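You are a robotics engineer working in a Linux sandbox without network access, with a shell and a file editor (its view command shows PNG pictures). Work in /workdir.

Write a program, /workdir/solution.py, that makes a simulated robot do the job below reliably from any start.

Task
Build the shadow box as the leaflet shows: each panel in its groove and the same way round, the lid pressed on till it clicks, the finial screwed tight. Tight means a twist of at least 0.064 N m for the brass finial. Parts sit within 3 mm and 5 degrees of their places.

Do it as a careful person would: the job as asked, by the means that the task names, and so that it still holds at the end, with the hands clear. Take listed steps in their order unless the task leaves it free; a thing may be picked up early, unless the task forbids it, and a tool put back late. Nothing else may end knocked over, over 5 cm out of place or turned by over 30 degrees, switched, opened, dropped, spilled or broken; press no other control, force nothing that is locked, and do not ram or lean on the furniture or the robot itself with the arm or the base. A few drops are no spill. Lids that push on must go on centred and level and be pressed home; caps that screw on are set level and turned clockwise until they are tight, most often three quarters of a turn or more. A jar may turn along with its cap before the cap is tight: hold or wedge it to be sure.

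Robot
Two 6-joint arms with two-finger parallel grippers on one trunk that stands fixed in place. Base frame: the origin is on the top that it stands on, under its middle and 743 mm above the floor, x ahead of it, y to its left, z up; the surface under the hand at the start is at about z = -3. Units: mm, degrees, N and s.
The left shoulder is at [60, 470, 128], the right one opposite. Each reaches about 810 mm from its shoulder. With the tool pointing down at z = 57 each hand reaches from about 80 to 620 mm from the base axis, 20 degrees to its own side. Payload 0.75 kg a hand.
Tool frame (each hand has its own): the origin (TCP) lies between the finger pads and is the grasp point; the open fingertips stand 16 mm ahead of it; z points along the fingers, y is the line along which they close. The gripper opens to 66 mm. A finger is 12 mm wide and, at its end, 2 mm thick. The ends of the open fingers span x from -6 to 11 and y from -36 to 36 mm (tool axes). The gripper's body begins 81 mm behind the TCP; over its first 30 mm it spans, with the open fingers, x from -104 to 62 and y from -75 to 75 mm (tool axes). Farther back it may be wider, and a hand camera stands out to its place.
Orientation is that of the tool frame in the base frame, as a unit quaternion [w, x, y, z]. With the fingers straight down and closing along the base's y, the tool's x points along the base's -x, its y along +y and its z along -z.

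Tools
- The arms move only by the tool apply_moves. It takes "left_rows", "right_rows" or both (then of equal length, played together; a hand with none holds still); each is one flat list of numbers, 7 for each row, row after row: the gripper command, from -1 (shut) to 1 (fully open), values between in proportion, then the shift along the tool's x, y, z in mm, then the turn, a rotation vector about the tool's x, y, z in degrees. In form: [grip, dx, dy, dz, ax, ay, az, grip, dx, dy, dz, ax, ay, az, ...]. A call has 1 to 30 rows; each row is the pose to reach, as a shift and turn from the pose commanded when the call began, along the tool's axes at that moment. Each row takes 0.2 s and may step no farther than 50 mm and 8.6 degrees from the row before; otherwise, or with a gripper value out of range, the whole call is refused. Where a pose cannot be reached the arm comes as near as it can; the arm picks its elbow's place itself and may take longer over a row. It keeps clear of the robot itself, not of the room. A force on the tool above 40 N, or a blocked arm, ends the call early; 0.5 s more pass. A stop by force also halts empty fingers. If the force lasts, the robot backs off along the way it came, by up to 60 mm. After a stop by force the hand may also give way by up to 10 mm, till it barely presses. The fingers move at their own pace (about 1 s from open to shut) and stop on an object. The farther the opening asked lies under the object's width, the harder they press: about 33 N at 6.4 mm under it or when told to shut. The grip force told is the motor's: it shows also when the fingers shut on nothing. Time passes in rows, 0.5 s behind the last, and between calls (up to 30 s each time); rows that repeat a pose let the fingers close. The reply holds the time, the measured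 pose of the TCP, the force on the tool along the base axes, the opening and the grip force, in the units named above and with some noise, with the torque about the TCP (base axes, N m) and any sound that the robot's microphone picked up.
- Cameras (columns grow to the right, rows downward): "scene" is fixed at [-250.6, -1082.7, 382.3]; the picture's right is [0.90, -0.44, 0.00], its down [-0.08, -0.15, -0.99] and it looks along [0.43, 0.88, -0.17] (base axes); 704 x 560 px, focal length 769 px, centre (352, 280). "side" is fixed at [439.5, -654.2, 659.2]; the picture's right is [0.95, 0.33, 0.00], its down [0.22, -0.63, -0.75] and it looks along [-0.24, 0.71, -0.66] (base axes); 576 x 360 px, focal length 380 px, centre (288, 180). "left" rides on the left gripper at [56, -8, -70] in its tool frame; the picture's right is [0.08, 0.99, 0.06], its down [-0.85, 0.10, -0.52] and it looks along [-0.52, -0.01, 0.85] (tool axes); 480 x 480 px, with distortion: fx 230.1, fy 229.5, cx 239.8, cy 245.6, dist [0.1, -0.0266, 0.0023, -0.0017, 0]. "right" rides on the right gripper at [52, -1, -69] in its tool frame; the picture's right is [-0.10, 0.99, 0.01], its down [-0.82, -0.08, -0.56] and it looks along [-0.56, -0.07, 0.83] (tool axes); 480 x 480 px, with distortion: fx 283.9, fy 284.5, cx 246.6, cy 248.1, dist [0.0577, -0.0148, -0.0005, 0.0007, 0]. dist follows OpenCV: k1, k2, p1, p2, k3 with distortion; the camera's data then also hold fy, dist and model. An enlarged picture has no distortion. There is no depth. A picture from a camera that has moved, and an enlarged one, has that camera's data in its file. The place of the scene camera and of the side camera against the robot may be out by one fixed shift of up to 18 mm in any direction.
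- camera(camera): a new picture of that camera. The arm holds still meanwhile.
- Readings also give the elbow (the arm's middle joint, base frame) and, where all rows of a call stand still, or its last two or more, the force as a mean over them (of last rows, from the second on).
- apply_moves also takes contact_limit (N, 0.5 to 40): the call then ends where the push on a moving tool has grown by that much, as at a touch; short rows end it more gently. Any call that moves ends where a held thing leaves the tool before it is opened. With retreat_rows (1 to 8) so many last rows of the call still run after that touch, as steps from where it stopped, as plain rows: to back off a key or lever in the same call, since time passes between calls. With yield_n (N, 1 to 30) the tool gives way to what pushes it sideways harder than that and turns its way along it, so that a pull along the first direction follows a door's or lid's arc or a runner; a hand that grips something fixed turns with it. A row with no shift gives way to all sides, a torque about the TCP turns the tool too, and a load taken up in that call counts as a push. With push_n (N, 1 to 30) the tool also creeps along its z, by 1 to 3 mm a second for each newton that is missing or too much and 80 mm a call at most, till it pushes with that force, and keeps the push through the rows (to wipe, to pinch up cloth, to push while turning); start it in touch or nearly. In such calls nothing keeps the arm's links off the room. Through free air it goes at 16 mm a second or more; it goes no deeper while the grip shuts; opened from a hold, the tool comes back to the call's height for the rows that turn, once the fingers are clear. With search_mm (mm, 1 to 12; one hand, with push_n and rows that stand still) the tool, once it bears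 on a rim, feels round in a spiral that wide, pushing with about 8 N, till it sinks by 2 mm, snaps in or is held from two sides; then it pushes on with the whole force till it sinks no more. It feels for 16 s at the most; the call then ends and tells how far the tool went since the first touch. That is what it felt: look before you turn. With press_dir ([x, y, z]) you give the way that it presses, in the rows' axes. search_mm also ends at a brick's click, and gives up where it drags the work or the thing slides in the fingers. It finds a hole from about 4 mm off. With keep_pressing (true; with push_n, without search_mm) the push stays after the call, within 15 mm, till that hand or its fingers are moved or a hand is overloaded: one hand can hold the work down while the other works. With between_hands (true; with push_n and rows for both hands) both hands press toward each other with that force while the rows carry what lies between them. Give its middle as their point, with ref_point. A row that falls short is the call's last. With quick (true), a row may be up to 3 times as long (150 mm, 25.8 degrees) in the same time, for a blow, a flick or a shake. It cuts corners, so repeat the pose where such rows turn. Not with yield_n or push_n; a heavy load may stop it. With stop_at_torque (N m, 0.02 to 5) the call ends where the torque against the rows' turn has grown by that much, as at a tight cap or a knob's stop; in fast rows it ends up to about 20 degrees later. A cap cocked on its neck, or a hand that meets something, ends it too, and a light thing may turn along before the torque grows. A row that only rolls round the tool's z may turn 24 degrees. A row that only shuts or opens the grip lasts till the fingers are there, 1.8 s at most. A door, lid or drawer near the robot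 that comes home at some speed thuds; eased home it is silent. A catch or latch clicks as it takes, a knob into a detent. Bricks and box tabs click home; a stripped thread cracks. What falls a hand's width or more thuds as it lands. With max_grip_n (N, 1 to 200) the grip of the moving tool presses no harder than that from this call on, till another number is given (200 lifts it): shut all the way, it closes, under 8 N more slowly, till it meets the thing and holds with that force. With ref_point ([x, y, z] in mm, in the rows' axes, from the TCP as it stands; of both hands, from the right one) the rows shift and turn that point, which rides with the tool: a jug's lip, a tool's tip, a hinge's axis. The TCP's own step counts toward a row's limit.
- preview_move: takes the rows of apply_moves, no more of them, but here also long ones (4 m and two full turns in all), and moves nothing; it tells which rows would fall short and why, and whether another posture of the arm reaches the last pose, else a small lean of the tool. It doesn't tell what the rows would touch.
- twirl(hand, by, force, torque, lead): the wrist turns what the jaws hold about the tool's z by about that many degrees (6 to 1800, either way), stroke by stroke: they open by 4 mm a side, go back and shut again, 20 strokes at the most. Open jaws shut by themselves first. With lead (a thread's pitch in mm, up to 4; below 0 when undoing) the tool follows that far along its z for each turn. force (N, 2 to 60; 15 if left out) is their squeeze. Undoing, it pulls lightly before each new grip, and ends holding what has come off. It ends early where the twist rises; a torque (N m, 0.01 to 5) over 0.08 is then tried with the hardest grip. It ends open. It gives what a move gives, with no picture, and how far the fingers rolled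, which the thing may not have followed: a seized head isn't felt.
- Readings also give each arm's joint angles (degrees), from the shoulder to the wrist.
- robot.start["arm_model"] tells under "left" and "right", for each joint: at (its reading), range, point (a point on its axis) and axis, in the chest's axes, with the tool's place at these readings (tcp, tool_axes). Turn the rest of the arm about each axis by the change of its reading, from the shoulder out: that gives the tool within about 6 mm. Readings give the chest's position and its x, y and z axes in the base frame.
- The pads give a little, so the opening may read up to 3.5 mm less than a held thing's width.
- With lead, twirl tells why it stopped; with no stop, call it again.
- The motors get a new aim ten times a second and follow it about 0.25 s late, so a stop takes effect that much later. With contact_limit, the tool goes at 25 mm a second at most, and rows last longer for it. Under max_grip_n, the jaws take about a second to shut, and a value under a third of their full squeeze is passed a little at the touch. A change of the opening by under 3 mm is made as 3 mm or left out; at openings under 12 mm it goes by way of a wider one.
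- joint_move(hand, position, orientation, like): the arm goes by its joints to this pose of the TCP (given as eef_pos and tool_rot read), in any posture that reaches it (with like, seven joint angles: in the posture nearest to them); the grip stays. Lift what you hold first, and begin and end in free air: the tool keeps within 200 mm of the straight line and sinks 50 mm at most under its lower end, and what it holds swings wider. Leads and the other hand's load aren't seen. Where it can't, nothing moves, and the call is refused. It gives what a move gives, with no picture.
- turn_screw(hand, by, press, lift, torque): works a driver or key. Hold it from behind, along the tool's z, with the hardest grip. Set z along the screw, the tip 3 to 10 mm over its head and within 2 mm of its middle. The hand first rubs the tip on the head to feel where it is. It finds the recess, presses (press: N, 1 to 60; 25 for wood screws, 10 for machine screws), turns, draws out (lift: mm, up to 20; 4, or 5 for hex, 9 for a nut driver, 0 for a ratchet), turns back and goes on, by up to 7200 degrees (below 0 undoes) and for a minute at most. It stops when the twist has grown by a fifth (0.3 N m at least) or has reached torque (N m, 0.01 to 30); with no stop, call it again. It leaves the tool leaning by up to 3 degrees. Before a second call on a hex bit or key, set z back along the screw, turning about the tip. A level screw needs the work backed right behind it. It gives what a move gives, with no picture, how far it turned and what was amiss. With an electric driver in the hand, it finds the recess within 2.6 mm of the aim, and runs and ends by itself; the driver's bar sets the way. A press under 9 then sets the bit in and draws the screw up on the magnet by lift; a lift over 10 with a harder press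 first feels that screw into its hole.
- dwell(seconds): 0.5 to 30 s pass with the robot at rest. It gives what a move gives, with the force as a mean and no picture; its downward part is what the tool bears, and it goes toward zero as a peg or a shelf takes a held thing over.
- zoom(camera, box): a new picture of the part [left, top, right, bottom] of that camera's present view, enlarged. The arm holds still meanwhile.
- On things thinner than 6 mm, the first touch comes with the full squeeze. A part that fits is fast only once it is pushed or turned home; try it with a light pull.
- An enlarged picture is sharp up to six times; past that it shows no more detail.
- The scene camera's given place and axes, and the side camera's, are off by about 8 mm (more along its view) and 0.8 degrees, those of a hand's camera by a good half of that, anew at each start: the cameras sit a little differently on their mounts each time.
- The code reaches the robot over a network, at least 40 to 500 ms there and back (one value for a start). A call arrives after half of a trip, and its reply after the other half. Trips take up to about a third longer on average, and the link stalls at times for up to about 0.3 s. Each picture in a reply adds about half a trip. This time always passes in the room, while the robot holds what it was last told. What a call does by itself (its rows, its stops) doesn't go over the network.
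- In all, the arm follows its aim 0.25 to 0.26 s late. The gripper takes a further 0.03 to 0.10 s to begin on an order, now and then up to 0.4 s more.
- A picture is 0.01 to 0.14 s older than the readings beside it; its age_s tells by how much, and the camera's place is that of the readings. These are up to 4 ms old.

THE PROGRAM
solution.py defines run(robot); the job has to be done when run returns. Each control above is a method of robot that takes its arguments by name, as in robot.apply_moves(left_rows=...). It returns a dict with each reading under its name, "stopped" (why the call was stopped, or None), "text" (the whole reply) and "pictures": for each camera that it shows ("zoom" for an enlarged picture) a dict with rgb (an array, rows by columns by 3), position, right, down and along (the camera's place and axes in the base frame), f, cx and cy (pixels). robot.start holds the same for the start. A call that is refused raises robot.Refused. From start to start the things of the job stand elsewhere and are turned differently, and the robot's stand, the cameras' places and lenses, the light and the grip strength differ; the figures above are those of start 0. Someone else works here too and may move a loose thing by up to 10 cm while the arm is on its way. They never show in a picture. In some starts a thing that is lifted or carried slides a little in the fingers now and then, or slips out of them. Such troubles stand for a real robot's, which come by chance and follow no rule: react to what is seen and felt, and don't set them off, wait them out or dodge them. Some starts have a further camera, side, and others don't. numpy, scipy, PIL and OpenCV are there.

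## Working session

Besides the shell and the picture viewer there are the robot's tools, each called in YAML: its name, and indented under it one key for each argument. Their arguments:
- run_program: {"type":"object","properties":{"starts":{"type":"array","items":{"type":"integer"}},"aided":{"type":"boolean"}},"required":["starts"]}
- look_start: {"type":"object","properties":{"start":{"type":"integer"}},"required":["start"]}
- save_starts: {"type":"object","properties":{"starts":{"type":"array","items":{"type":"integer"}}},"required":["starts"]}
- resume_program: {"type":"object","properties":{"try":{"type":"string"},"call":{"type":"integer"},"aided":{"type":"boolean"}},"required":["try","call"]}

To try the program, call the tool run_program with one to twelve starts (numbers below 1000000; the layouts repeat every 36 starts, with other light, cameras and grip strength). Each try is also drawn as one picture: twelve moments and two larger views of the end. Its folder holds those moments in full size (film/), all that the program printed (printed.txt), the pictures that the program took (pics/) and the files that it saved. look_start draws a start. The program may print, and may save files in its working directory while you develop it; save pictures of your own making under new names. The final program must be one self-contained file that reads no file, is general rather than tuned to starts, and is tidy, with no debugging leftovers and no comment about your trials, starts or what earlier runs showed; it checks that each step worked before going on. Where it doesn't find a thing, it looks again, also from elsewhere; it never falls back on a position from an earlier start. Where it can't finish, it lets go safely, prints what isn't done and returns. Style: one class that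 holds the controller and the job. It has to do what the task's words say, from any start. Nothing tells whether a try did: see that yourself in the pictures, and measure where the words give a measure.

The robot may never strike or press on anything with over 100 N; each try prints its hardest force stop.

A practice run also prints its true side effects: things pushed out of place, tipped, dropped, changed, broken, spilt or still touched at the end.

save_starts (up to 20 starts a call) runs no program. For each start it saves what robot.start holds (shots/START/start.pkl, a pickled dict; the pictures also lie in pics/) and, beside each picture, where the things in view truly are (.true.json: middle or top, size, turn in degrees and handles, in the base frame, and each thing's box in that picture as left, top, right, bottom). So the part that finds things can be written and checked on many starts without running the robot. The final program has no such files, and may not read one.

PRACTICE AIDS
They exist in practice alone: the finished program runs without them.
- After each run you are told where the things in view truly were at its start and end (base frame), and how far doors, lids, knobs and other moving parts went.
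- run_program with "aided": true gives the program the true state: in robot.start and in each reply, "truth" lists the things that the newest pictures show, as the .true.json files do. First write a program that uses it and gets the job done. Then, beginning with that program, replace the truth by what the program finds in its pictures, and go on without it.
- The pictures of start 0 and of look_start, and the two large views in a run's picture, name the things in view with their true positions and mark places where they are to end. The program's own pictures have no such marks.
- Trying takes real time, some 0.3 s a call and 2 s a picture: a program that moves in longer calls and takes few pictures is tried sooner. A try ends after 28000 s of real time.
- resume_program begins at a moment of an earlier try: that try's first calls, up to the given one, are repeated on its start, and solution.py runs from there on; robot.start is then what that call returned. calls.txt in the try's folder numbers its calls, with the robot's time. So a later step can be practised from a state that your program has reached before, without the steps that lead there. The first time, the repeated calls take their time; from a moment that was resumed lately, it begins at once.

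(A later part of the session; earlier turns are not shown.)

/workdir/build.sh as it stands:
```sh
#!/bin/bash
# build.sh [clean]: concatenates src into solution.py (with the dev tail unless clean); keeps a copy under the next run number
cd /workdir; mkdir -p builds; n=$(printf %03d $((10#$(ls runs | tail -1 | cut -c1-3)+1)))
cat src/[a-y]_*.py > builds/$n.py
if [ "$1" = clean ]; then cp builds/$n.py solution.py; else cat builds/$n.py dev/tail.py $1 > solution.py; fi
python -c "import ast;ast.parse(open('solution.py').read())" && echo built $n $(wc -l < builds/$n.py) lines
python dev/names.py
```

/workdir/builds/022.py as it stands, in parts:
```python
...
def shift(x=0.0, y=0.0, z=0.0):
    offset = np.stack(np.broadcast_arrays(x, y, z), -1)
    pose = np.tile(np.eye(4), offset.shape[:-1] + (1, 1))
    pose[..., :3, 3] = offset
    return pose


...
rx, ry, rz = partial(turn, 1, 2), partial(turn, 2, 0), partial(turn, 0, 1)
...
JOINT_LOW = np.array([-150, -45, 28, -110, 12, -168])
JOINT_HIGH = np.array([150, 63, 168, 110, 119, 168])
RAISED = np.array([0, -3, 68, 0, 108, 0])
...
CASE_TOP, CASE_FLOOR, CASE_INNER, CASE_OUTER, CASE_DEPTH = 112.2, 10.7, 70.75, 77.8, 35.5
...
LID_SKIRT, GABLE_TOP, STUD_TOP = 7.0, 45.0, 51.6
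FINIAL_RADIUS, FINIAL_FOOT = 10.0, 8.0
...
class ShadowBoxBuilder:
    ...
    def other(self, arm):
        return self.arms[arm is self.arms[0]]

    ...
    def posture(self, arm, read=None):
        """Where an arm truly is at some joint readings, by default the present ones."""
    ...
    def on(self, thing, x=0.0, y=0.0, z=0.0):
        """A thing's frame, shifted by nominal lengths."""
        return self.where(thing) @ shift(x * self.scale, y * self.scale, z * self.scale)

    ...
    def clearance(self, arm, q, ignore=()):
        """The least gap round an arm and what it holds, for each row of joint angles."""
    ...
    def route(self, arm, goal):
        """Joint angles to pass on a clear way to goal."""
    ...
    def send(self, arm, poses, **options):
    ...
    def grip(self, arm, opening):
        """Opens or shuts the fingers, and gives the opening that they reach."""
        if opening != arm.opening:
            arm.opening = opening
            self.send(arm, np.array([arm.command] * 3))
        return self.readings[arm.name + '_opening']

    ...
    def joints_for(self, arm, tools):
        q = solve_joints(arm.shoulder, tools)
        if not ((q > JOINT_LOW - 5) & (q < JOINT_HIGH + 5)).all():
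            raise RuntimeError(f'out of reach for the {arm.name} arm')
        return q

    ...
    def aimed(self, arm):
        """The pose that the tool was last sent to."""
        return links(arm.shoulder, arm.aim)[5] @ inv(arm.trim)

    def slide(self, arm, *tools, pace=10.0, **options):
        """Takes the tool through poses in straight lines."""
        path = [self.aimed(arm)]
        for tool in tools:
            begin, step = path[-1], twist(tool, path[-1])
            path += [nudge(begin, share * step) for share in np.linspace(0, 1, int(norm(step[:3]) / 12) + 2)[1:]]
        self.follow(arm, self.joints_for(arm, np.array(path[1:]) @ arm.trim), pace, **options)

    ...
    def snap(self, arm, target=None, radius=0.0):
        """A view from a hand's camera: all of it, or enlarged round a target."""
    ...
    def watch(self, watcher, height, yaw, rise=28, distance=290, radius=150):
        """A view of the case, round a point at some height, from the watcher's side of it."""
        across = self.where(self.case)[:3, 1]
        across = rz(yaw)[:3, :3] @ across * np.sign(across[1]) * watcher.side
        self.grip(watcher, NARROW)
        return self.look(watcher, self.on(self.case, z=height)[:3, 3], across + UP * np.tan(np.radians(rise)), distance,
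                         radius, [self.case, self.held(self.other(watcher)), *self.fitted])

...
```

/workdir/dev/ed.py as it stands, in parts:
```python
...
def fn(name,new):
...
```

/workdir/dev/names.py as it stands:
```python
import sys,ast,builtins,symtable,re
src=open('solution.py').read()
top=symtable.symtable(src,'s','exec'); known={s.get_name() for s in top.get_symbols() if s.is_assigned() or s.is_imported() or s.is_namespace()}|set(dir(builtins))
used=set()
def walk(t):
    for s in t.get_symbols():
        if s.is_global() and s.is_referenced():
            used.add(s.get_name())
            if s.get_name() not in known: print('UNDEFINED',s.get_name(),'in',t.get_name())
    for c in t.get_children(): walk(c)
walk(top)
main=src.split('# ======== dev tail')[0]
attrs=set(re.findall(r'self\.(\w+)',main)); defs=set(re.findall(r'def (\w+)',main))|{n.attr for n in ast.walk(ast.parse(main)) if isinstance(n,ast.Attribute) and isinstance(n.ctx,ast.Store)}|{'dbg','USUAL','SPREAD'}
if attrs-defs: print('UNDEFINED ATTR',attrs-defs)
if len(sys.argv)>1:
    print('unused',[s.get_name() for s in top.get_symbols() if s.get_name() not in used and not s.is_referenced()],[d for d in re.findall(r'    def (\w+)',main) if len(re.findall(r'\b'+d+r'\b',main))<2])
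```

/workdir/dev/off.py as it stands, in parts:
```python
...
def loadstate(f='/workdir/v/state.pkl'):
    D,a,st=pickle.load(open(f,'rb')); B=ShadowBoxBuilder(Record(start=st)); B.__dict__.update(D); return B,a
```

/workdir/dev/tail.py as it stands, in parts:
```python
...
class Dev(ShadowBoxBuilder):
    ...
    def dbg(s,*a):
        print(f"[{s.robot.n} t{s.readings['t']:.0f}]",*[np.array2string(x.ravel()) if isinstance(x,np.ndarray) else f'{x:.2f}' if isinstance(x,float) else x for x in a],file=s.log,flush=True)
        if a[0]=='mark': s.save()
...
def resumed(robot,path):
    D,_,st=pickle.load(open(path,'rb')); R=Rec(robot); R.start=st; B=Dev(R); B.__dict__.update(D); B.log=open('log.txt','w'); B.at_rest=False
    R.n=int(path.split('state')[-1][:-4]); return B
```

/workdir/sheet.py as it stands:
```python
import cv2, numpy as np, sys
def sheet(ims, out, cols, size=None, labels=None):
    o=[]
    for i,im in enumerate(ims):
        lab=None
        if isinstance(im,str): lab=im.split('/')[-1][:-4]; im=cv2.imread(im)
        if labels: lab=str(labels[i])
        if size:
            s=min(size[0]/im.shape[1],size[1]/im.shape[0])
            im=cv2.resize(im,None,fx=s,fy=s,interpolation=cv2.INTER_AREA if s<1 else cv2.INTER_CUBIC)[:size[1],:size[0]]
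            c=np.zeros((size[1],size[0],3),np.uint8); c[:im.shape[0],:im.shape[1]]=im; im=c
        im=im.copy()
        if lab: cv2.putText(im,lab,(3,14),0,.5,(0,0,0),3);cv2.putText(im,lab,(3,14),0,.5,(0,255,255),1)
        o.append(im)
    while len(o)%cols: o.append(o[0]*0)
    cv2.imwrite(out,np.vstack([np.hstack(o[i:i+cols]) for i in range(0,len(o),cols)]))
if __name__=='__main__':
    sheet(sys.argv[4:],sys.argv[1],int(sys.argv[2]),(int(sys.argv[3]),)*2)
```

resume_program:
  try: "021_start109"
  call: 441
  aided: true

```text
start 109: the program ran to its end; ended at 1003 s after 3 calls; force stops 0; side effects: shadow finial is still touched; picture: runs/022_start109/film.png
truly, at the start (base frame, mm): grooved case middle [233.0, 30.0, 52.0], turned -94.0 degrees; sky panel middle [350.0, 234.0, 49.0], turned -106.0 degrees; hills panel middle [306.0, 246.0, 49.0], turned -106.0 degrees; village panel middle [300.0, -273.0, 49.0], turned -95.0 degrees; forest panel middle [263.0, -270.0, 49.0], turned -95.0 degrees; stag panel middle [395.0, 222.0, 49.0], turned -105.0 degrees; clear pane middle [337.0, -276.0, 49.0], turned -95.0 degrees; gabled lid middle [176.0, -279.0, 37.0], turned -91.0 degrees; brass finial middle [193.0, 302.0, 8.0], turned -11.0 degrees; shadow box leaflet middle [519.0, -102.0, 131.0], turned -104.0 degrees; slotted board middle [328.0, 240.0, 6.0], turned -105.0 degrees; panel board middle [259.0, -269.0, 6.0], turned -95.0 degrees
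truly, at the end (base frame, mm): grooved case middle [199.0, 1.0, 52.0], turned 1.0 degrees; sky panel middle [199.0, 26.0, 58.0], turned 1.0 degrees; hills panel middle [200.0, 16.0, 58.0], turned 1.0 degrees; village panel middle [200.0, 6.0, 58.0], turned 1.0 degrees; forest panel middle [200.0, -4.0, 58.0], turned 1.0 degrees; stag panel middle [200.0, -15.0, 58.0], turned 1.0 degrees; clear pane middle [199.0, -25.0, 58.0], turned -179.0 degrees; gabled lid middle [199.0, 1.0, 123.0], turned -179.0 degrees; brass finial middle [198.0, -1.0, 180.0], turned -107.0 degrees; panel board middle [258.0, -270.0, 6.0], turned -95.0 degrees; slotted board middle [326.0, 242.0, 6.0], turned -106.0 degrees; shadow box leaflet middle [519.0, -102.0, 131.0], turned -104.0 degrees
ERR the right arm has no clear way
```

```bash
cd /workdir && cat dev/off.py; cat dev/replay.py; cat dev/ed.py; cat runs/022_start109/log.txt
```

```text
import sys,glob,pickle,time; sys.path[:0]=['/workdir/dev','/workdir']
src=''.join(open(f).read() for f in sorted(glob.glob('/workdir/src/[a-y]_*.py'))); open('/workdir/v/sol.py','w').write(src)
exec(compile(src,'/workdir/v/sol.py','exec'))
from truth import truth; from sheet import sheet
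np.set_printoptions(suppress=True,precision=2,linewidth=200)
def tscale(s):
    t=truth(s); return np.sum([t[n]['size'] for n in('grooved case','gabled lid','slotted board')])/(176+92+114.55+165.2+80.2+53+190+210+16)
def tpose(t): return shift(*t['centre'][:2],t['foot_top_z'][0])@rz(t['yaw'])
def load7(s):
    L=pickle.load(open(f'/workdir/runs/007_start{s}/log.pkl','rb')); B=ShadowBoxBuilder(Record(start=L[0]['r'])); V=[]
    for e in L:
        if 'zoom' in e['r'].get('pictures',{}):
            B.readings=e['last']; p=e['r']['pictures']['zoom']; v=B.make_view(B.arms[e['h']=='right'],p); v.tag=e['tag']; v.rgb=p['rgb']; V.append(v)
    for a in B.arms: a.tone=commonest_colour(np.vstack([v.features[:180:4,::4].reshape(-1,3) for v in V if v.tag=='survey' and v.arm is a]))
    for v in V: B.balance(v)
    return B,V
def draw(B,v,things,poses=None,z=1):
    v.pose=B.posture(v.arm,v.read).camera
    im=cv2.resize(v.rgb[:,:,::-1],None,fx=z,fy=z,interpolation=cv2.INTER_CUBIC).copy()
    for i,t in enumerate(things):
        P=B.placing(t,poses[i] if poses else B.expectation(v.arm,v.read,t.spot)[0])
        c=visible_edges(v,t.solids,P,B.screens(v,t),5); u=project(v,apply(P,c.points))[0]
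        for p,bd in zip((u+.5)*z-.5,c.border): cv2.circle(im,tuple((p*8).astype(int).tolist()),7,(255,0,255) if bd else (255,0,0),-1,cv2.LINE_AA,3)
    return im
def loadcal(s):
    B,V=load7(s); B.unknowns,B.covariance,B.spots,B.sightings,B.arms,B.case.spot=pickle.load(open(f'/workdir/v/cal{s}.pkl','rb'))
    for v in V: v.arm=B.arms[v.arm.name=='right']
    return B,V,[v for v in V if v.tag=='survey'],truth(s)
def loadcal(s):
    B,V=load7(s); D=pickle.load(open(f'/workdir/v/cal{s}.pkl','rb'))
    for k in 'unknowns covariance spots sightings arms'.split(): setattr(B,k,D[k])
    for a,b in zip(B.things,D['things']): a.spot=b.spot
    for v in V: v.arm=B.arms[v.arm.name=='right']
    return B,V,[v for v in V if v.tag=='survey'],truth(s)
def observe(B,v,th,pose=None):
    e,v.pose,J=B.expectation(v.arm,v.read,th.spot)
    return Record(v=Record(**v.__dict__),pose=e if pose is None else pose,exp=e,cov=J@B.uncertainty(th.spot)@J.T+np.diag([.05]*3+[2e-6]*3),others=B.screens(v,th),size=B.size(th))
def fit_dims(fn,par,free,obs,sigs,pr=.05):
    for sig in sigs:
        H=np.eye(len(free))*pr; g=np.zeros(len(free)); keep=[]; hits=[]
        S=fn(Record(**par)); dS=[fn(Record(**{**par,f:par[f]+.01})) for f in free]
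        E=np.vstack([p.edges for p in S]); idx=[[np.abs(p.edges[:,:,None]-p.corners).sum(-1).argmin(-1)] for p in S]
        dE=[(np.vstack([p.corners[i[0]] for p,i in zip(D,idx)])-E)*100 for D in dS]
        for o in obs:
            v=o.v; P=o.pose*[o.size,o.size,o.size,1]; c=visible_edges(v,S,P,o.others,3)
            if len(c.points)<12: continue
            run=E[:,1]-E[:,0]; tt=np.clip(((c.points[:,None]-E[:,0])*run).sum(-1)/(run**2).sum(-1),0,1); k=norm(E[:,0]+tt[...,None]*run-c.points[:,None],axis=-1).argmin(1); tt=tt[np.arange(len(k)),k][:,None]
            u,n,z=lay_out(v,P,c.points,c.tangents); off,m=match_edges(v,c,u,n,sig)
            gain=np.c_[n*v.f,(n*(v.centre-u)).sum(1)]/z[:,None]@v.pose[:3,:3].T
            Jp=np.c_[gain,np.cross(c.points@P[:3,:3].T,gain)]; Jd=np.array([(gain*((d[k,0]*(1-tt)+d[k,1]*tt)@P[:3,:3].T)).sum(1) for d in dE]).T
            w=m/(1+(off/(sig*1.2))**2)**2*.5; A=inv(Jp.T@(Jp*w[:,None])+inv(o.cov)); b=Jp.T@(w*off)+inv(o.cov)@twist(o.exp,o.pose); C=Jd.T@(Jp*w[:,None])
            H+=Jd.T@(Jd*w[:,None])-C@A@C.T; g+=Jd.T@(w*off)-C@A@b; keep.append((o,A,b,C)); hits.append((np.minimum(m/.25,1)*(abs(off)<1.2)).mean())
        d=np.linalg.solve(H,g)
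        for f,x in zip(free,d): par[f]+=x
        for o,A,b,C in keep: o.pose=nudge(o.pose,A@(b-C.T@d))
    print(', '.join(f'{k}={x:.2f}' for k,x in par.items()),'share',np.percentile(hits,[0,10,50,100])); return par
def loadstate(f='/workdir/v/state.pkl'):
    D,a,st=pickle.load(open(f,'rb')); B=ShadowBoxBuilder(Record(start=st)); B.__dict__.update(D); return B,a
"usage: replay.py RUN [stopcall]; redraws overlays in v/r; uses src now (or run's own code with OWN=1)"
import sys,glob,os,pickle,shutil; sys.path[:0]=['/workdir/dev','/workdir']
def replay(run,stop=10**9,own=False,draw=True):
    d=glob.glob(f'/workdir/runs/{run}')[0]
    src=open(f'/workdir/builds/{os.path.basename(d)[:3]}.py').read() if own else ''.join(open(f).read() for f in sorted(glob.glob('/workdir/src/[a-y]_*.py')))
    src+=open('/workdir/dev/tail.py').read(); G={'__name__':'sol'}; open('/workdir/v/solr.py','w').write(src); exec(compile(src,'/workdir/v/solr.py','exec'),G)
    class Stop(BaseException): pass
    class Play:
        class Refused(Exception): pass
        def __init__(s):
            f=open(d+'/rec.pkl','rb'); s.start=s.last=s.read=pickle.load(f); s.n=0; s.R=[]
            try:
                while 1: s.R.append(pickle.load(f))
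            except EOFError: s.R=[r for r in s.R if not isinstance(r[2],str)]
        def __getattr__(s,name):
            def f(**kw):
                while 1:
                    if s.n>=min(stop,len(s.R)): raise Stop
                    nm,k,o=s.R[s.n]
                    if nm!=name and (nm=='zoom' or nm=='dwell' and name!='zoom'): return s.read
                    s.n+=1
                    if nm!='zoom': s.read=o
                    if nm==name: break
                o=dict(o); o['pictures']={k:{**p,'rgb':G['cv2'].imdecode(p['rgb'],1)} for k,p in o['pictures'].items()}
                s.last=o; return o
            return f
    shutil.rmtree('/workdir/v/r',ignore_errors=True); os.makedirs('/workdir/v/r')
    B=G['Dev'](Play()); B.out='/workdir/v/r'; B.log=open('/workdir/v/r/log.txt','w'); B.truth={}; B.draw_all=draw
    return B,G,Stop
def go(B,Stop):
    try: B.run()
    except (Stop,RuntimeError) as e: pass
if __name__=='__main__':
    B,G,Stop=replay(sys.argv[1],int(sys.argv[2]) if len(sys.argv)>2 else 10**9,bool(os.environ.get('OWN'))); go(B,Stop)
import glob,re
def rep(a,b,n=1):
    hit=[f for f in glob.glob('/workdir/src/*.py') if a in open(f).read()]
    assert len(hit)>=1,('missing',a[:80])
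    c=sum(open(f).read().count(a) for f in hit); assert n==0 or c==n,('count',c,a[:80])
    for f in hit: s=open(f).read(); open(f,'w').write(s.replace(a,b))
def fn(name,new):
    "replace a def (top level or method) by new text"
    for f in sorted(glob.glob('/workdir/src/[a-y]*.py')):
        s=open(f).read(); m=re.search(r'^( {0,4})def '+name+r'\(.*\n(?:(?:\1 .*)?\n)*',s,re.M)
        if m:
            old=m.group(0); tail=old[len(old.rstrip('\n')):]
            open(f,'w').write(s.replace(old,new.strip('\n')+tail if new else '')); return
    raise Exception('missing '+name)
```

```bash
cd /workdir && cat > /tmp/t1.py <<'EOF'
from off import *
B,_=loadstate('/workdir/runs/021_start109/state441.pkl'); s=B
w=s.arms[1]
def tr(arm,tool):
    g=s.joints_for(arm,tool); st=s.posture(arm).q
    print(tool[:3,3],st,g,s.clearance(arm,np.linspace(st,g,15)))
    try: print(len(s.route(arm,g)))
    except RuntimeError as e: print(e)
s.travel=tr; s.snap=lambda *a:None; s.grip=lambda *a:0
for yaw in -40,40,-25,25: s.watch(w,CASE_TOP+55,yaw,10,200,95)
print(s.posture(w).tool)
EOF
PYTHONPATH=dev OMP_NUM_THREADS=1 python /tmp/t1.py
```

```text
Traceback (most recent call last):
  File "/tmp/t1.py", line 1, in <module>
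    from off import *
  File "/workdir/dev/off.py", line 3, in <module>
    exec(compile(src,'/workdir/v/sol.py','exec'))
    ~~~~^^^^^^^^^^^^^^^^^^^^^^^^^^^^^^^^^^^^^^^^^
  File "/workdir/v/sol.py", line 14, in <module>
    import cv2
ModuleNotFoundError: No module named 'cv2'
```

```bash
cd /workdir && echo $PYTHONPATH; cat > py <<'EOF'
#!/bin/bash
PYTHONPATH=$PYTHONPATH:/workdir/dev OMP_NUM_THREADS=1 exec python "$@"
EOF
chmod +x py; ./py /tmp/t1.py
```

```text
[ 126.11 -105.59  137.04] [ 44.95 -17.2   88.18   0.11 108.73  45.01] [ 111.17   12.05  139.26 -101.8    80.76  -13.65] [ 62.44  64.91  66.62  57.91  43.99  30.79  -1.64 -20.3  -10.7    8.14   8.84  31.11  51.14  49.07  32.54]
the right arm has no clear way
[269.8  -99.01 146.23] [ 44.95 -17.2   88.18   0.11 108.73  45.01] [ 32.62  23.71 114.95  89.23  87.94  75.25] [62.44 63.49 64.61 65.8  56.43 45.53 39.17 37.72 39.67 38.8  43.89 54.81 64.9  50.8  38.41]
1
[ 135.32 -101.43  136.32] [ 44.95 -17.2   88.18   0.11 108.73  45.01] [ 106.5     5.77  143.62 -109.84   70.1     3.34] [ 62.44  65.56  67.92  65.36  51.44  45.48  18.65 -11.86 -26.06  -9.23  11.16  19.24  35.89  51.39  51.39]
the right arm has no clear way
[ 278.2  -100.57  153.15] [ 44.95 -17.2   88.18   0.11 108.73  45.01] [ 31.95  23.89 118.57  97.11  89.22   7.06] [62.44 64.39 65.59 66.78 51.49 38.6  29.28 24.   23.35 27.77 34.53 45.14 59.74 49.72 34.98]
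1
[[  -1.      0.      0.    239.25]
 [   0.      1.      0.   -290.87]
 [  -0.      0.     -1.    330.49]
 [   0.      0.      0.      1.  ]]
```

```bash
cd /workdir && cat > /tmp/e.py <<'EOF'
from ed import *
fn('route','''
    def route(self, arm, goal):
        """Joint angles to pass on a clear way to goal. Ways grow from both ends, mostly upward, till two meet."""
        start = self.posture(arm).q
        need = min(22, *self.clearance(arm, [start, goal])) - 4

        def clear(a, b):
            return self.clearance(arm, np.linspace(a, b, int(norm((b - a) / [2, 2, 2, 3, 3, 6])) + 2)).min() >= need

        if clear(start, goal):
            return [goal]
        trees = [[start]], [[goal]]
        for count, stride in enumerate(np.linspace(0.15, 2, 500)):
            ways, opposite = trees[count % 2], trees[1 - count % 2]
            way = ways[self.random.integers(len(ways)) * (self.random.random() < stride / 2)]
            via = way[-1] + min(stride * self.random.uniform(0.3, 1), 1) * (RAISED - way[-1]) * [0, 1, 1, 1, 1, 0]
            via = np.clip(via + stride * self.random.normal(size=6) * [10, 6, 6, 10, 10, 10], JOINT_LOW, JOINT_HIGH)
            if clear(way[-1], via):
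                ways.append(way + [via])
                for rest in opposite[:1] + opposite[1:][-2:]:
                    if clear(via, rest[-1]):
                        return (rest + [via] + way[::-1] if count % 2 else way + [via] + rest[::-1])[1:]
        raise RuntimeError(f'the {arm.name} arm has no clear way')
''')
EOF
./py /tmp/e.py; time ./py /tmp/t1.py
```

```text
[ 126.11 -105.59  137.04] [ 44.95 -17.2   88.18   0.11 108.73  45.01] [ 111.17   12.05  139.26 -101.8    80.76  -13.65] [ 62.44  64.91  66.62  57.91  43.99  30.79  -1.64 -20.3  -10.7    8.14   8.84  31.11  51.14  49.07  32.54]
4
[ 262.7  -107.93  142.16] [ 44.95 -17.2   88.18   0.11 108.73  45.01] [ 32.08  25.12 119.06  93.4   91.5   71.59] [62.44 63.23 64.08 64.99 55.49 45.28 39.72 39.02 42.65 42.96 49.19 61.16 59.42 45.63 28.57]
1
[ 135.58 -129.39  145.48] [ 44.95 -17.2   88.18   0.11 108.73  45.01] [ 106.87   -3.85  149.78 -108.98   64.8    -3.66] [ 62.44  65.89  68.57  71.22  60.09  55.84  22.82  -5.81 -18.07  -2.18  29.17  33.36  42.79  69.17  65.26]
4
[ 252.61 -123.34  142.96] [ 44.95 -17.2   88.18   0.11 108.73  45.01] [ 32.08  14.97 133.84 103.69  80.91  55.56] [62.44 64.9  66.61 67.94 52.92 41.82 34.8  32.11 34.02 40.69 49.73 58.03 65.57 47.2  29.86]
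1
[[  -1.      0.      0.    239.25]
 [   0.      1.      0.   -290.87]
 [  -0.      0.     -1.    330.49]
 [   0.      0.      0.      1.  ]]
real	0m2.459s
user	0m2.419s
sys	0m0.040s
```

```bash
cd /workdir && sed -i 's/yaw,10,200,95/yaw,20,220,95/; s/for yaw in -40,40/for yaw in -35,35/' dev/x.py && ./build.sh dev/x.py
```

```text
built 023 1418 lines
```

resume_program:
  try: "021_start109"
  call: 441
  aided: true

```text
start 109: the program ran to its end; ended at 1044 s after 26 calls; force stops 0; side effects: shadow finial is still touched; picture: runs/023_start109/film.png
truly, at the start (base frame, mm): grooved case middle [233.0, 30.0, 52.0], turned -94.0 degrees; sky panel middle [350.0, 234.0, 49.0], turned -106.0 degrees; hills panel middle [306.0, 246.0, 49.0], turned -106.0 degrees; village panel middle [300.0, -273.0, 49.0], turned -95.0 degrees; forest panel middle [263.0, -270.0, 49.0], turned -95.0 degrees; stag panel middle [395.0, 222.0, 49.0], turned -105.0 degrees; clear pane middle [337.0, -276.0, 49.0], turned -95.0 degrees; gabled lid middle [176.0, -279.0, 37.0], turned -91.0 degrees; brass finial middle [193.0, 302.0, 8.0], turned -11.0 degrees; shadow box leaflet middle [519.0, -102.0, 131.0], turned -104.0 degrees; slotted board middle [328.0, 240.0, 6.0], turned -105.0 degrees; panel board middle [259.0, -269.0, 6.0], turned -95.0 degrees
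truly, at the end (base frame, mm): grooved case middle [200.0, 1.0, 52.0], turned 0.0 degrees; sky panel middle [199.0, 26.0, 58.0], turned 1.0 degrees; hills panel middle [200.0, 16.0, 58.0], turned 1.0 degrees; village panel middle [200.0, 5.0, 58.0], turned 1.0 degrees; forest panel middle [200.0, -5.0, 58.0], turned 1.0 degrees; stag panel middle [200.0, -15.0, 58.0], turned 1.0 degrees; clear pane middle [199.0, -25.0, 58.0], turned -180.0 degrees; gabled lid middle [200.0, 1.0, 123.0], turned -180.0 degrees; brass finial middle [200.0, 1.0, 158.0], turned -107.0 degrees; panel board middle [258.0, -270.0, 6.0], turned -95.0 degrees; shadow box leaflet middle [519.0, -102.0, 131.0], turned -104.0 degrees; slotted board middle [326.0, 242.0, 6.0], turned -106.0 degrees
```

```bash
cd /workdir && ./lg 023 . 40; ls runs/023_start109/pics; python sheet.py v/a.jpg 3 480 runs/023_start109/pics/*.png
```

```text
== 023_start109
[448] see 448 r finial 0.90 41 [0 0.4 -0.8 0.7 0 0.] m 0.34
[448] see 448 r lid 0.97 588 [0.3 -0.2 -0.2 -0.1 -0.2 0.4] m 1.04
[453] see 453 r finial 0.83 46 [-0.2 -0.5 0.2 0.1 0 -0.] m 0.57
[453] see 453 r lid 0.96 612 [-0.1 0 0.1 0 0 -0.] m 1.08
[453] inhand [0.3 -0.2 10.2] [-0.6 0 -57.]
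[455] hover [0.7 1.8 0.8 -0.3] [0.1 0.4 -0.2 -0.2]
[455] mark [-0.4 -0.1 8.7 -0.6 -0.7] [0.3 -1.7 0.6] [3 1 -5.] 17.00
[456] low 0 [-0.1 0.3 5.5 -0.6 -0.9] [0.7 -2.1 0.] [2 3 0.] 17.00
[459] low -1.50 [-0.1 0.3 5.5 -0.6 -0.9] [0.2 0.2 1.5] [2 7 -5.] 17.00
[462] low -3 [0.2 0.7 4.1 -0.6 -0.9] [0.4 -2.7 7.3] [12 11 -6.] 17.00
[465] low -4.50 [0.2 0.6 4.1 -0.6 -0.7] [-0.4 -0.4 7.7] [9 5 -5.] 17.00
[467] mark [0.2 0.6 4.1 -0.6 -0.7] [0.5 -0.3 7.2] [13 7 -5.] 17.00
502_zoom.json
502_zoom.png
507_zoom.json
507_zoom.png
512_zoom.json
512_zoom.png
515_zoom.json
515_zoom.png
518_zoom.json
518_zoom.png
521_zoom.json
521_zoom.png
```

View /workdir/v/a.jpg

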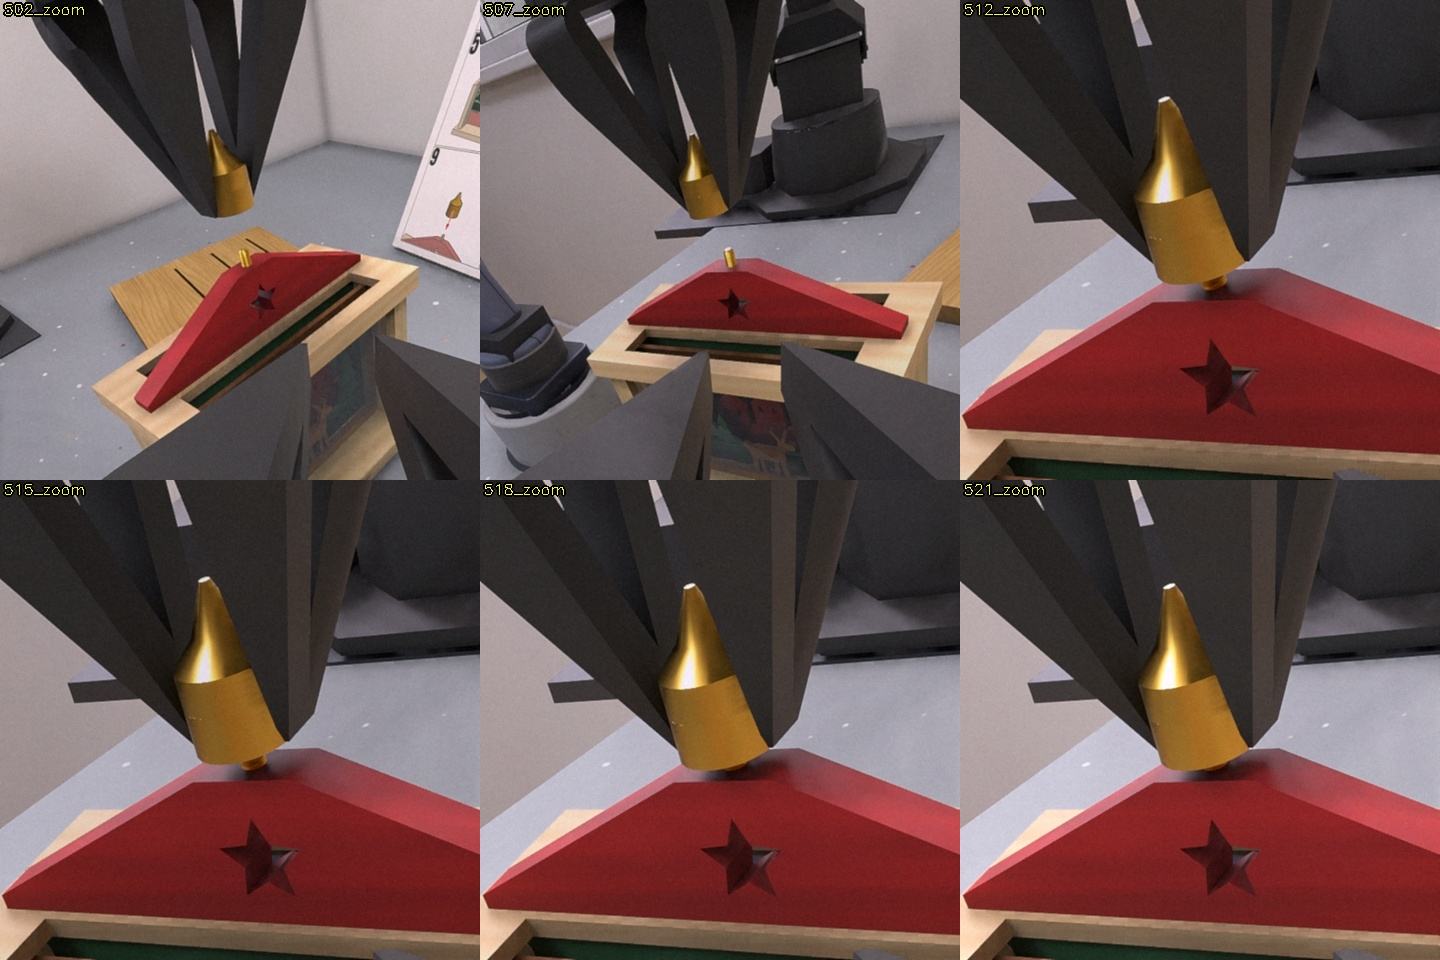

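```bash
cd /workdir && tail -3 runs/023_start109/calls.txt; ls runs/023_start109/*.pkl; cat > dev/x.py <<'EOF'

def run(robot):
    B=resumed(robot,'/workdir/runs/023_start109/state467.pkl'); s=B
    lid,finial=s.lid,s.finial; arm=finial.spot.holder; watcher=s.other(arm)
    def off():
        P=inv(s.on(lid,z=GABLE_TOP))@s.on(finial,z=-FINIAL_FOOT)
        return np.r_[P[:3,3],P[:2,2]*57]
    def rd(): return [np.array(s.readings[arm.name+'_wrist_force']),np.array(s.readings[arm.name+'_wrist_torque'])*100,s.readings[arm.name+'_opening'],s.posture(arm).q]
    for k in range(3):
        s.readings=s.robot.twirl(hand=arm.name,by=720,force=15,torque=0.08,lead=1.0); s.at_rest=False
        print([l for l in s.readings['text'].split('\n') if not l.startswith(('right','chest'))],s.readings['stopped'])
        s.dbg('mark',off(),*rd())
        v=s.snap(watcher,s.on(lid,z=55)[:3,3],40)
        print([t for t in s.robot.last['truth'] if 'fin' in t['name']])
EOF
./build.sh dev/x.py
```

```text
465 1041.8 s apply_moves
466 1043.1 s dwell
467 1043.3 s zoom
runs/023_start109/col.pkl
runs/023_start109/rec.pkl
runs/023_start109/state455.pkl
runs/023_start109/state467.pkl
built 024 1418 lines
```

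resume_program:
  try: "023_start109"
  call: 467
  aided: true

```text
start 109: the program ran to its end; ended at 1173 s after 9 calls; force stops 0; side effects: none; picture: runs/024_start109/film.png
truly, at the start (base frame, mm): grooved case middle [233.0, 30.0, 52.0], turned -94.0 degrees; sky panel middle [350.0, 234.0, 49.0], turned -106.0 degrees; hills panel middle [306.0, 246.0, 49.0], turned -106.0 degrees; village panel middle [300.0, -273.0, 49.0], turned -95.0 degrees; forest panel middle [263.0, -270.0, 49.0], turned -95.0 degrees; stag panel middle [395.0, 222.0, 49.0], turned -105.0 degrees; clear pane middle [337.0, -276.0, 49.0], turned -95.0 degrees; gabled lid middle [176.0, -279.0, 37.0], turned -91.0 degrees; brass finial middle [193.0, 302.0, 8.0], turned -11.0 degrees; shadow box leaflet middle [519.0, -102.0, 131.0], turned -104.0 degrees; slotted board middle [328.0, 240.0, 6.0], turned -105.0 degrees; panel board middle [259.0, -269.0, 6.0], turned -95.0 degrees
truly, at the end (base frame, mm): grooved case middle [199.0, 5.0, 52.0], turned -1.0 degrees; sky panel middle [199.0, 30.0, 58.0], turned -1.0 degrees; hills panel middle [199.0, 20.0, 58.0], turned -1.0 degrees; village panel middle [199.0, 9.0, 58.0], turned -1.0 degrees; forest panel middle [199.0, -1.0, 58.0], turned -1.0 degrees; stag panel middle [199.0, -11.0, 58.0], turned -1.0 degrees; clear pane middle [198.0, -21.0, 58.0], turned 179.0 degrees; gabled lid middle [199.0, 5.0, 123.0], turned 179.0 degrees; brass finial middle [199.0, 5.0, 157.0], turned -65.0 degrees; panel board middle [258.0, -270.0, 6.0], turned -95.0 degrees; shadow box leaflet middle [519.0, -102.0, 131.0], turned -104.0 degrees; slotted board middle [326.0, 242.0, 6.0], turned -106.0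 degrees
['t: 1118.4', 'left_eef_pos: [196.7, 4.3, 159.5]', 'left_tool_rot: [-0.002, 0.826, -0.563, -0.009]', 'left_wrist_force: [0.4, 1.3, -0.7]', 'left_mean force: [0.06, 0.99, -1.16]', 'left_wrist_torque: [-0.06, -0.05, 0.02]', 'left_opening: 65.6', 'left_gripper_force: 0.1', 'left_joint angles: [73.4, 26.9, 0.0, 64.9, 0.5, 89.1, -175.2]', 'left_elbow: [114.0, 289.0, 369.0]', 'fingers rolled: 491.0', 'strokes: 5'] None
[{'name': 'brass finial', 'centre': [199.0, 3.0, 157.0], 'size': [19.0, 19.0, 28.0], 'yaw': 119.0, 'tilt': 0, 'foot_top_z': [143.0, 171.0]}]
['t: 1141.6', 'left_eef_pos: [197.8, 3.7, 159.6]', 'left_tool_rot: [-0.007, 0.653, 0.757, -0.009]', 'left_wrist_force: [0.2, 0.2, -0.3]', 'left_mean force: [-0.18, -0.01, -0.04]', 'left_wrist_torque: [-0.03, -0.04, 0.03]', 'left_opening: 28.6', 'left_gripper_force: 0.1', 'left_joint angles: [73.0, 26.4, 0.0, 65.8, 1.3, 88.0, -8.7]', 'left_elbow: [115.0, 292.0, 370.1]', 'fingers rolled: 14.0', 'strokes: 2', 'stopped: the twist at the wrist rose to the torque asked for'] the twist at the wrist rose to the torque asked for
[{'name': 'brass finial', 'centre': [199.0, 3.0, 157.0], 'size': [19.0, 19.0, 28.0], 'yaw': 106.0, 'tilt': 0, 'foot_top_z': [143.0, 171.0]}]
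['t: 1170.8', 'left_eef_pos: [199.3, 5.3, 159.5]', 'left_tool_rot: [-0.009, 0.246, 0.969, -0.005]', 'left_wrist_force: [0.6, -2.2, 0.9]', 'left_mean force: [0.03, -1.22, 0.6]', 'left_wrist_torque: [0.06, 0.03, -0.02]', 'left_opening: 28.6', 'left_gripper_force: 0.0', 'left_joint angles: [72.8, 26.0, 0.0, 66.4, 1.2, 87.6, 44.2]', 'left_elbow: [115.1, 292.9, 371.9]', 'fingers rolled: 187.0', 'strokes: 4', 'stopped: the twist at the wrist rose to the torque asked for'] the twist at the wrist rose to the torque asked for
[{'name': 'brass finial', 'centre': [199.0, 5.0, 157.0], 'size': [19.0, 19.0, 28.0], 'yaw': -65.0, 'tilt': 0, 'foot_top_z': [143.0, 171.0]}]
```

```bash
cd /workdir && ./lg 024 . 40; python sheet.py v/a.jpg 3 480 runs/024_start109/pics/*.png; ls runs/024_start109/*.pkl;  sed -i 's#023_start109/state467#024_start109/state474#' dev/x.py; ./build.sh dev/x.py
```

```text
== 024_start109
[468] mark [-1.1 3.2 0.3 -1.4 -0.7] [0.4 1.3 -0.7] [-6 -5 2.] 65.60 [-74 27 65.3 1.3 88.5 173.9]
[471] mark [-0.9 3 0.4 -0.5 -0.9] [0.2 0.2 -0.3] [-3 -4 3.] 28.60 [-73.6 26.6 66 0.5 87.5 7.3]
[474] mark [0.5 4.2 0.3 -0.2 -0.6] [0.6 -2.2 0.9] [6 3 -2.] 28.60 [-73.4 26.2 66.6 0.6 87.2 -45.6]
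runs/024_start109/rec.pkl
runs/024_start109/state468.pkl
runs/024_start109/state471.pkl
runs/024_start109/state474.pkl
built 025 1418 lines
```

View /workdir/v/a.jpg

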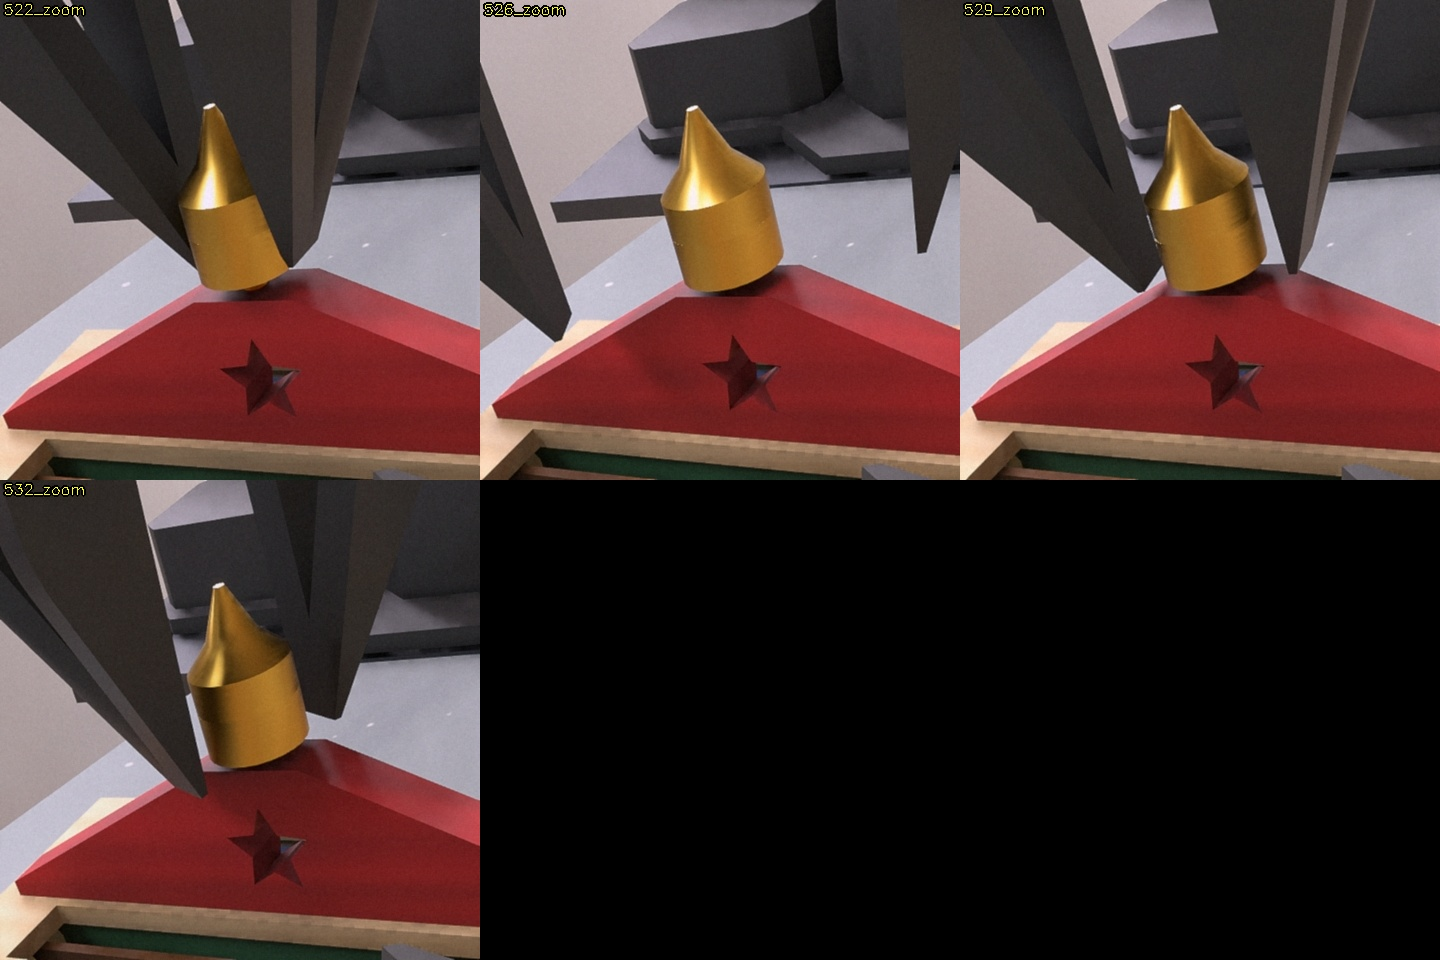

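resume_program:
  try: "024_start109"
  call: 474
  aided: true

```text
start 109: the program ran to its end; ended at 1265 s after 9 calls; force stops 0; side effects: none; picture: runs/025_start109/film.png
truly, at the start (base frame, mm): grooved case middle [233.0, 30.0, 52.0], turned -94.0 degrees; sky panel middle [350.0, 234.0, 49.0], turned -106.0 degrees; hills panel middle [306.0, 246.0, 49.0], turned -106.0 degrees; village panel middle [300.0, -273.0, 49.0], turned -95.0 degrees; forest panel middle [263.0, -270.0, 49.0], turned -95.0 degrees; stag panel middle [395.0, 222.0, 49.0], turned -105.0 degrees; clear pane middle [337.0, -276.0, 49.0], turned -95.0 degrees; gabled lid middle [176.0, -279.0, 37.0], turned -91.0 degrees; brass finial middle [193.0, 302.0, 8.0], turned -11.0 degrees; shadow box leaflet middle [519.0, -102.0, 131.0], turned -104.0 degrees; slotted board middle [328.0, 240.0, 6.0], turned -105.0 degrees; panel board middle [259.0, -269.0, 6.0], turned -95.0 degrees
truly, at the end (base frame, mm): grooved case middle [224.0, 29.0, 52.0], turned -6.0 degrees; sky panel middle [227.0, 54.0, 58.0], turned -6.0 degrees; hills panel middle [226.0, 44.0, 58.0], turned -6.0 degrees; village panel middle [225.0, 33.0, 58.0], turned -6.0 degrees; forest panel middle [224.0, 24.0, 58.0], turned -6.0 degrees; stag panel middle [223.0, 13.0, 58.0], turned -6.0 degrees; clear pane middle [221.0, 3.0, 58.0], turned 174.0 degrees; gabled lid middle [224.0, 29.0, 123.0], turned 174.0 degrees; brass finial middle [224.0, 29.0, 156.0], turned 138.0 degrees; panel board middle [258.0, -270.0, 6.0], turned -95.0 degrees; shadow box leaflet middle [519.0, -102.0, 131.0], turned -104.0 degrees; slotted board middle [326.0, 242.0, 6.0], turned -106.0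 degrees
['t: 1255.3', 'left_eef_pos: [200.4, 1.7, 156.9]', 'left_tool_rot: [-0.009, 0.666, 0.746, -0.01]', 'left_wrist_force: [1.0, -0.8, 0.8]', 'left_mean force: [0.55, -1.17, 0.62]', 'left_wrist_torque: [-0.03, -0.01, -0.01]', 'left_opening: 0.0', 'left_gripper_force: 22.3', 'left_joint angles: [72.7, 27.2, 0.0, 64.9, 1.6, 88.3, -10.9]', 'left_elbow: [117.0, 288.0, 368.0]', 'fingers rolled: 560.0', 'strokes: 4', 'stopped: the grip shut on nothing'] the grip shut on nothing
[{'name': 'brass finial', 'centre': [224.0, 29.0, 156.0], 'size': [19.0, 19.0, 28.0], 'yaw': 138.0, 'tilt': 0, 'foot_top_z': [142.0, 170.0]}]
['t: 1259.3', 'left_eef_pos: [200.4, 1.7, 156.9]', 'left_tool_rot: [-0.009, 0.666, 0.746, -0.01]', 'left_wrist_force: [0.4, -2.2, 0.2]', 'left_mean force: [0.49, -1.16, 0.76]', 'left_wrist_torque: [0.01, -0.03, 0.01]', 'left_opening: 0.0', 'left_gripper_force: 22.8', 'left_joint angles: [72.7, 27.2, 0.0, 64.9, 1.6, 88.3, -10.9]', 'left_elbow: [117.0, 288.0, 368.0]', 'fingers rolled: 0.0', 'strokes: 0', 'stopped: the jaws are shut, and hold nothing'] the jaws are shut, and hold nothing
[{'name': 'brass finial', 'centre': [224.0, 29.0, 156.0], 'size': [19.0, 19.0, 28.0], 'yaw': 138.0, 'tilt': 0, 'foot_top_z': [142.0, 170.0]}]
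['t: 1263.4', 'left_eef_pos: [200.4, 1.7, 156.9]', 'left_tool_rot: [-0.009, 0.666, 0.746, -0.01]', 'left_wrist_force: [0.0, -1.6, 0.4]', 'left_mean force: [0.38, -1.32, 0.44]', 'left_wrist_torque: [0.02, -0.02, -0.03]', 'left_opening: 0.0', 'left_gripper_force: 22.6', 'left_joint angles: [72.7, 27.2, 0.0, 64.9, 1.6, 88.3, -10.9]', 'left_elbow: [117.0, 288.0, 368.0]', 'fingers rolled: 0.0', 'strokes: 0', 'stopped: the jaws are shut, and hold nothing'] the jaws are shut, and hold nothing
[{'name': 'brass finial', 'centre': [224.0, 29.0, 156.0], 'size': [19.0, 19.0, 28.0], 'yaw': 138.0, 'tilt': 0, 'foot_top_z': [142.0, 170.0]}]
```

```bash
cd /workdir
cat > dev/x.py <<'EOF'

def run(robot):
    B=resumed(robot,'/workdir/runs/023_start109/state467.pkl'); s=B
    lid,finial=s.lid,s.finial; arm=finial.spot.holder; watcher=s.other(arm)
    def off():
        P=inv(s.on(lid,z=GABLE_TOP))@s.on(finial,z=-FINIAL_FOOT)
        return np.r_[P[:3,3],P[:2,2]*57]
    def tr():
        s.snap(watcher,s.on(lid,z=55)[:3,3],60); T=s.truth
        return [T['brass finial']['yaw'],T['brass finial']['centre'],T['gabled lid']['yaw']]
    def rd(): return [np.array(s.readings[arm.name+'_wrist_force']),s.readings[arm.name+'_wrist_torque'][2],s.readings[arm.name+'_opening'],s.posture(arm).q[5]]
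    def roll(to,step,**o):
        d=to-arm.aim[5]; n=int(abs(d)/step)+1; arm.aim=arm.aim+np.r_[0,0,0,0,0,d]
        s.send(arm,arm.command@rz(np.linspace(0,d,n+1)[1:]),**o)
    try:
        s.slide(arm,shift(z=-2)@s.aimed(arm),pace=2)
        for k in range(7):
            for to in np.arange(-80,161,80):
                if to>arm.aim[5]:
                    roll(to,10,stop_at_torque=0.2); a=rd(); s.dbg('turn',k,off(),*a,*tr())
            s.dbg('mark')
            s.slide(arm,shift(z=3.5)@s.aimed(arm),pace=2); s.grip(arm,34); s.dbg('open',off(),*rd())
            roll(0,22); roll(-160,22); s.dbg('back',off(),*rd()); s.grip(arm,0)
            s.slide(arm,shift(z=-4.2)@s.aimed(arm),pace=2); s.dbg('press',off(),*rd(),*tr())
    except RuntimeError as e:
        print(e,s.readings['text']); s.dbg('mark',off(),*rd(),*tr())
EOF
./build.sh dev/x.py
```

```text
built 026 1418 lines
```

resume_program:
  try: "023_start109"
  call: 467
  aided: true

```text
start 109: the program ran to its end; ended at 1207 s after 104 calls; force stops 0; side effects: shadow finial is still touched; picture: runs/026_start109/film.png
truly, at the start (base frame, mm): grooved case middle [233.0, 30.0, 52.0], turned -94.0 degrees; sky panel middle [350.0, 234.0, 49.0], turned -106.0 degrees; hills panel middle [306.0, 246.0, 49.0], turned -106.0 degrees; village panel middle [300.0, -273.0, 49.0], turned -95.0 degrees; forest panel middle [263.0, -270.0, 49.0], turned -95.0 degrees; stag panel middle [395.0, 222.0, 49.0], turned -105.0 degrees; clear pane middle [337.0, -276.0, 49.0], turned -95.0 degrees; gabled lid middle [176.0, -279.0, 37.0], turned -91.0 degrees; brass finial middle [193.0, 302.0, 8.0], turned -11.0 degrees; shadow box leaflet middle [519.0, -102.0, 131.0], turned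 -104.0 degrees; slotted board middle [328.0, 240.0, 6.0], turned -105.0 degrees; panel board middle [259.0, -269.0, 6.0], turned -95.0 degrees
truly, at the end (base frame, mm): grooved case middle [204.0, -3.0, 57.0], turned 5.0 degrees; sky panel middle [202.0, 21.0, 66.0], turned 5.0 degrees; hills panel middle [204.0, 11.0, 64.0], turned 4.0 degrees; village panel middle [204.0, 1.0, 63.0], turned 5.0 degrees; forest panel middle [205.0, -9.0, 62.0], turned 5.0 degrees; stag panel middle [206.0, -19.0, 60.0], turned 5.0 degrees; clear pane middle [206.0, -29.0, 59.0], turned -175.0 degrees; gabled lid middle [205.0, -13.0, 127.0], turned -175.0 degrees; brass finial middle [205.0, -17.0, 159.0], turned 133.0 degrees; panel board middle [258.0, -270.0, 6.0], turned -95.0 degrees; shadow box leaflet middle [519.0, -102.0, 131.0], turned -104.0 degrees; slotted board middle [326.0, 242.0, 6.0], turned -106.0 degrees
stopped: stopped in row 4 (left hand): the held thing left the tool; the commanded pose is now the measured one t: 1205.2
left_eef_pos: [203.5, 3.9, 158.6]
left_tool_rot: [-0.002, 0.789, 0.614, -0.007]
left_wrist_force: [0.8, -0.9, 1.3]
left_wrist_torque: [0.01, 0.03, -0.03]
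left_opening: 0.0
left_gripper_force: 22.7
left_joint angles: [72.5, 26.7, 0.0, 65.4, 0.9, 87.9, -31.8]
left_elbow: [117.0, 290.9, 368.9]
right_eef_pos: [295.0, -126.2, 189.7]
right_tool_rot: [0.636, -0.441, -0.579, -0.256]
right_wrist_force: [-0.5, -0.5, -0.7]
right_wrist_torque: [0.02, -0.02, -0.03]
right_opening: 13.6
right_gripper_force: 0.0
right_joint angles: [27.1, 18.0, 0.0, 112.1, 85.1, 90.7, 65.1]
right_elbow: [193.1, -402.2, 395.1]
left joints allow a turn about the tool's z of: [140.0, -200.0]
chest position: [-0.1, 0.1, 128.0]
chest axes: [[1.0, 0.0, 0.0], [0.0, 1.0, 0.0], [0.0, 0.0, 1.0]]
stopped in row 4 (left hand): the held thing left the tool; the commanded pose is now the measured one
```

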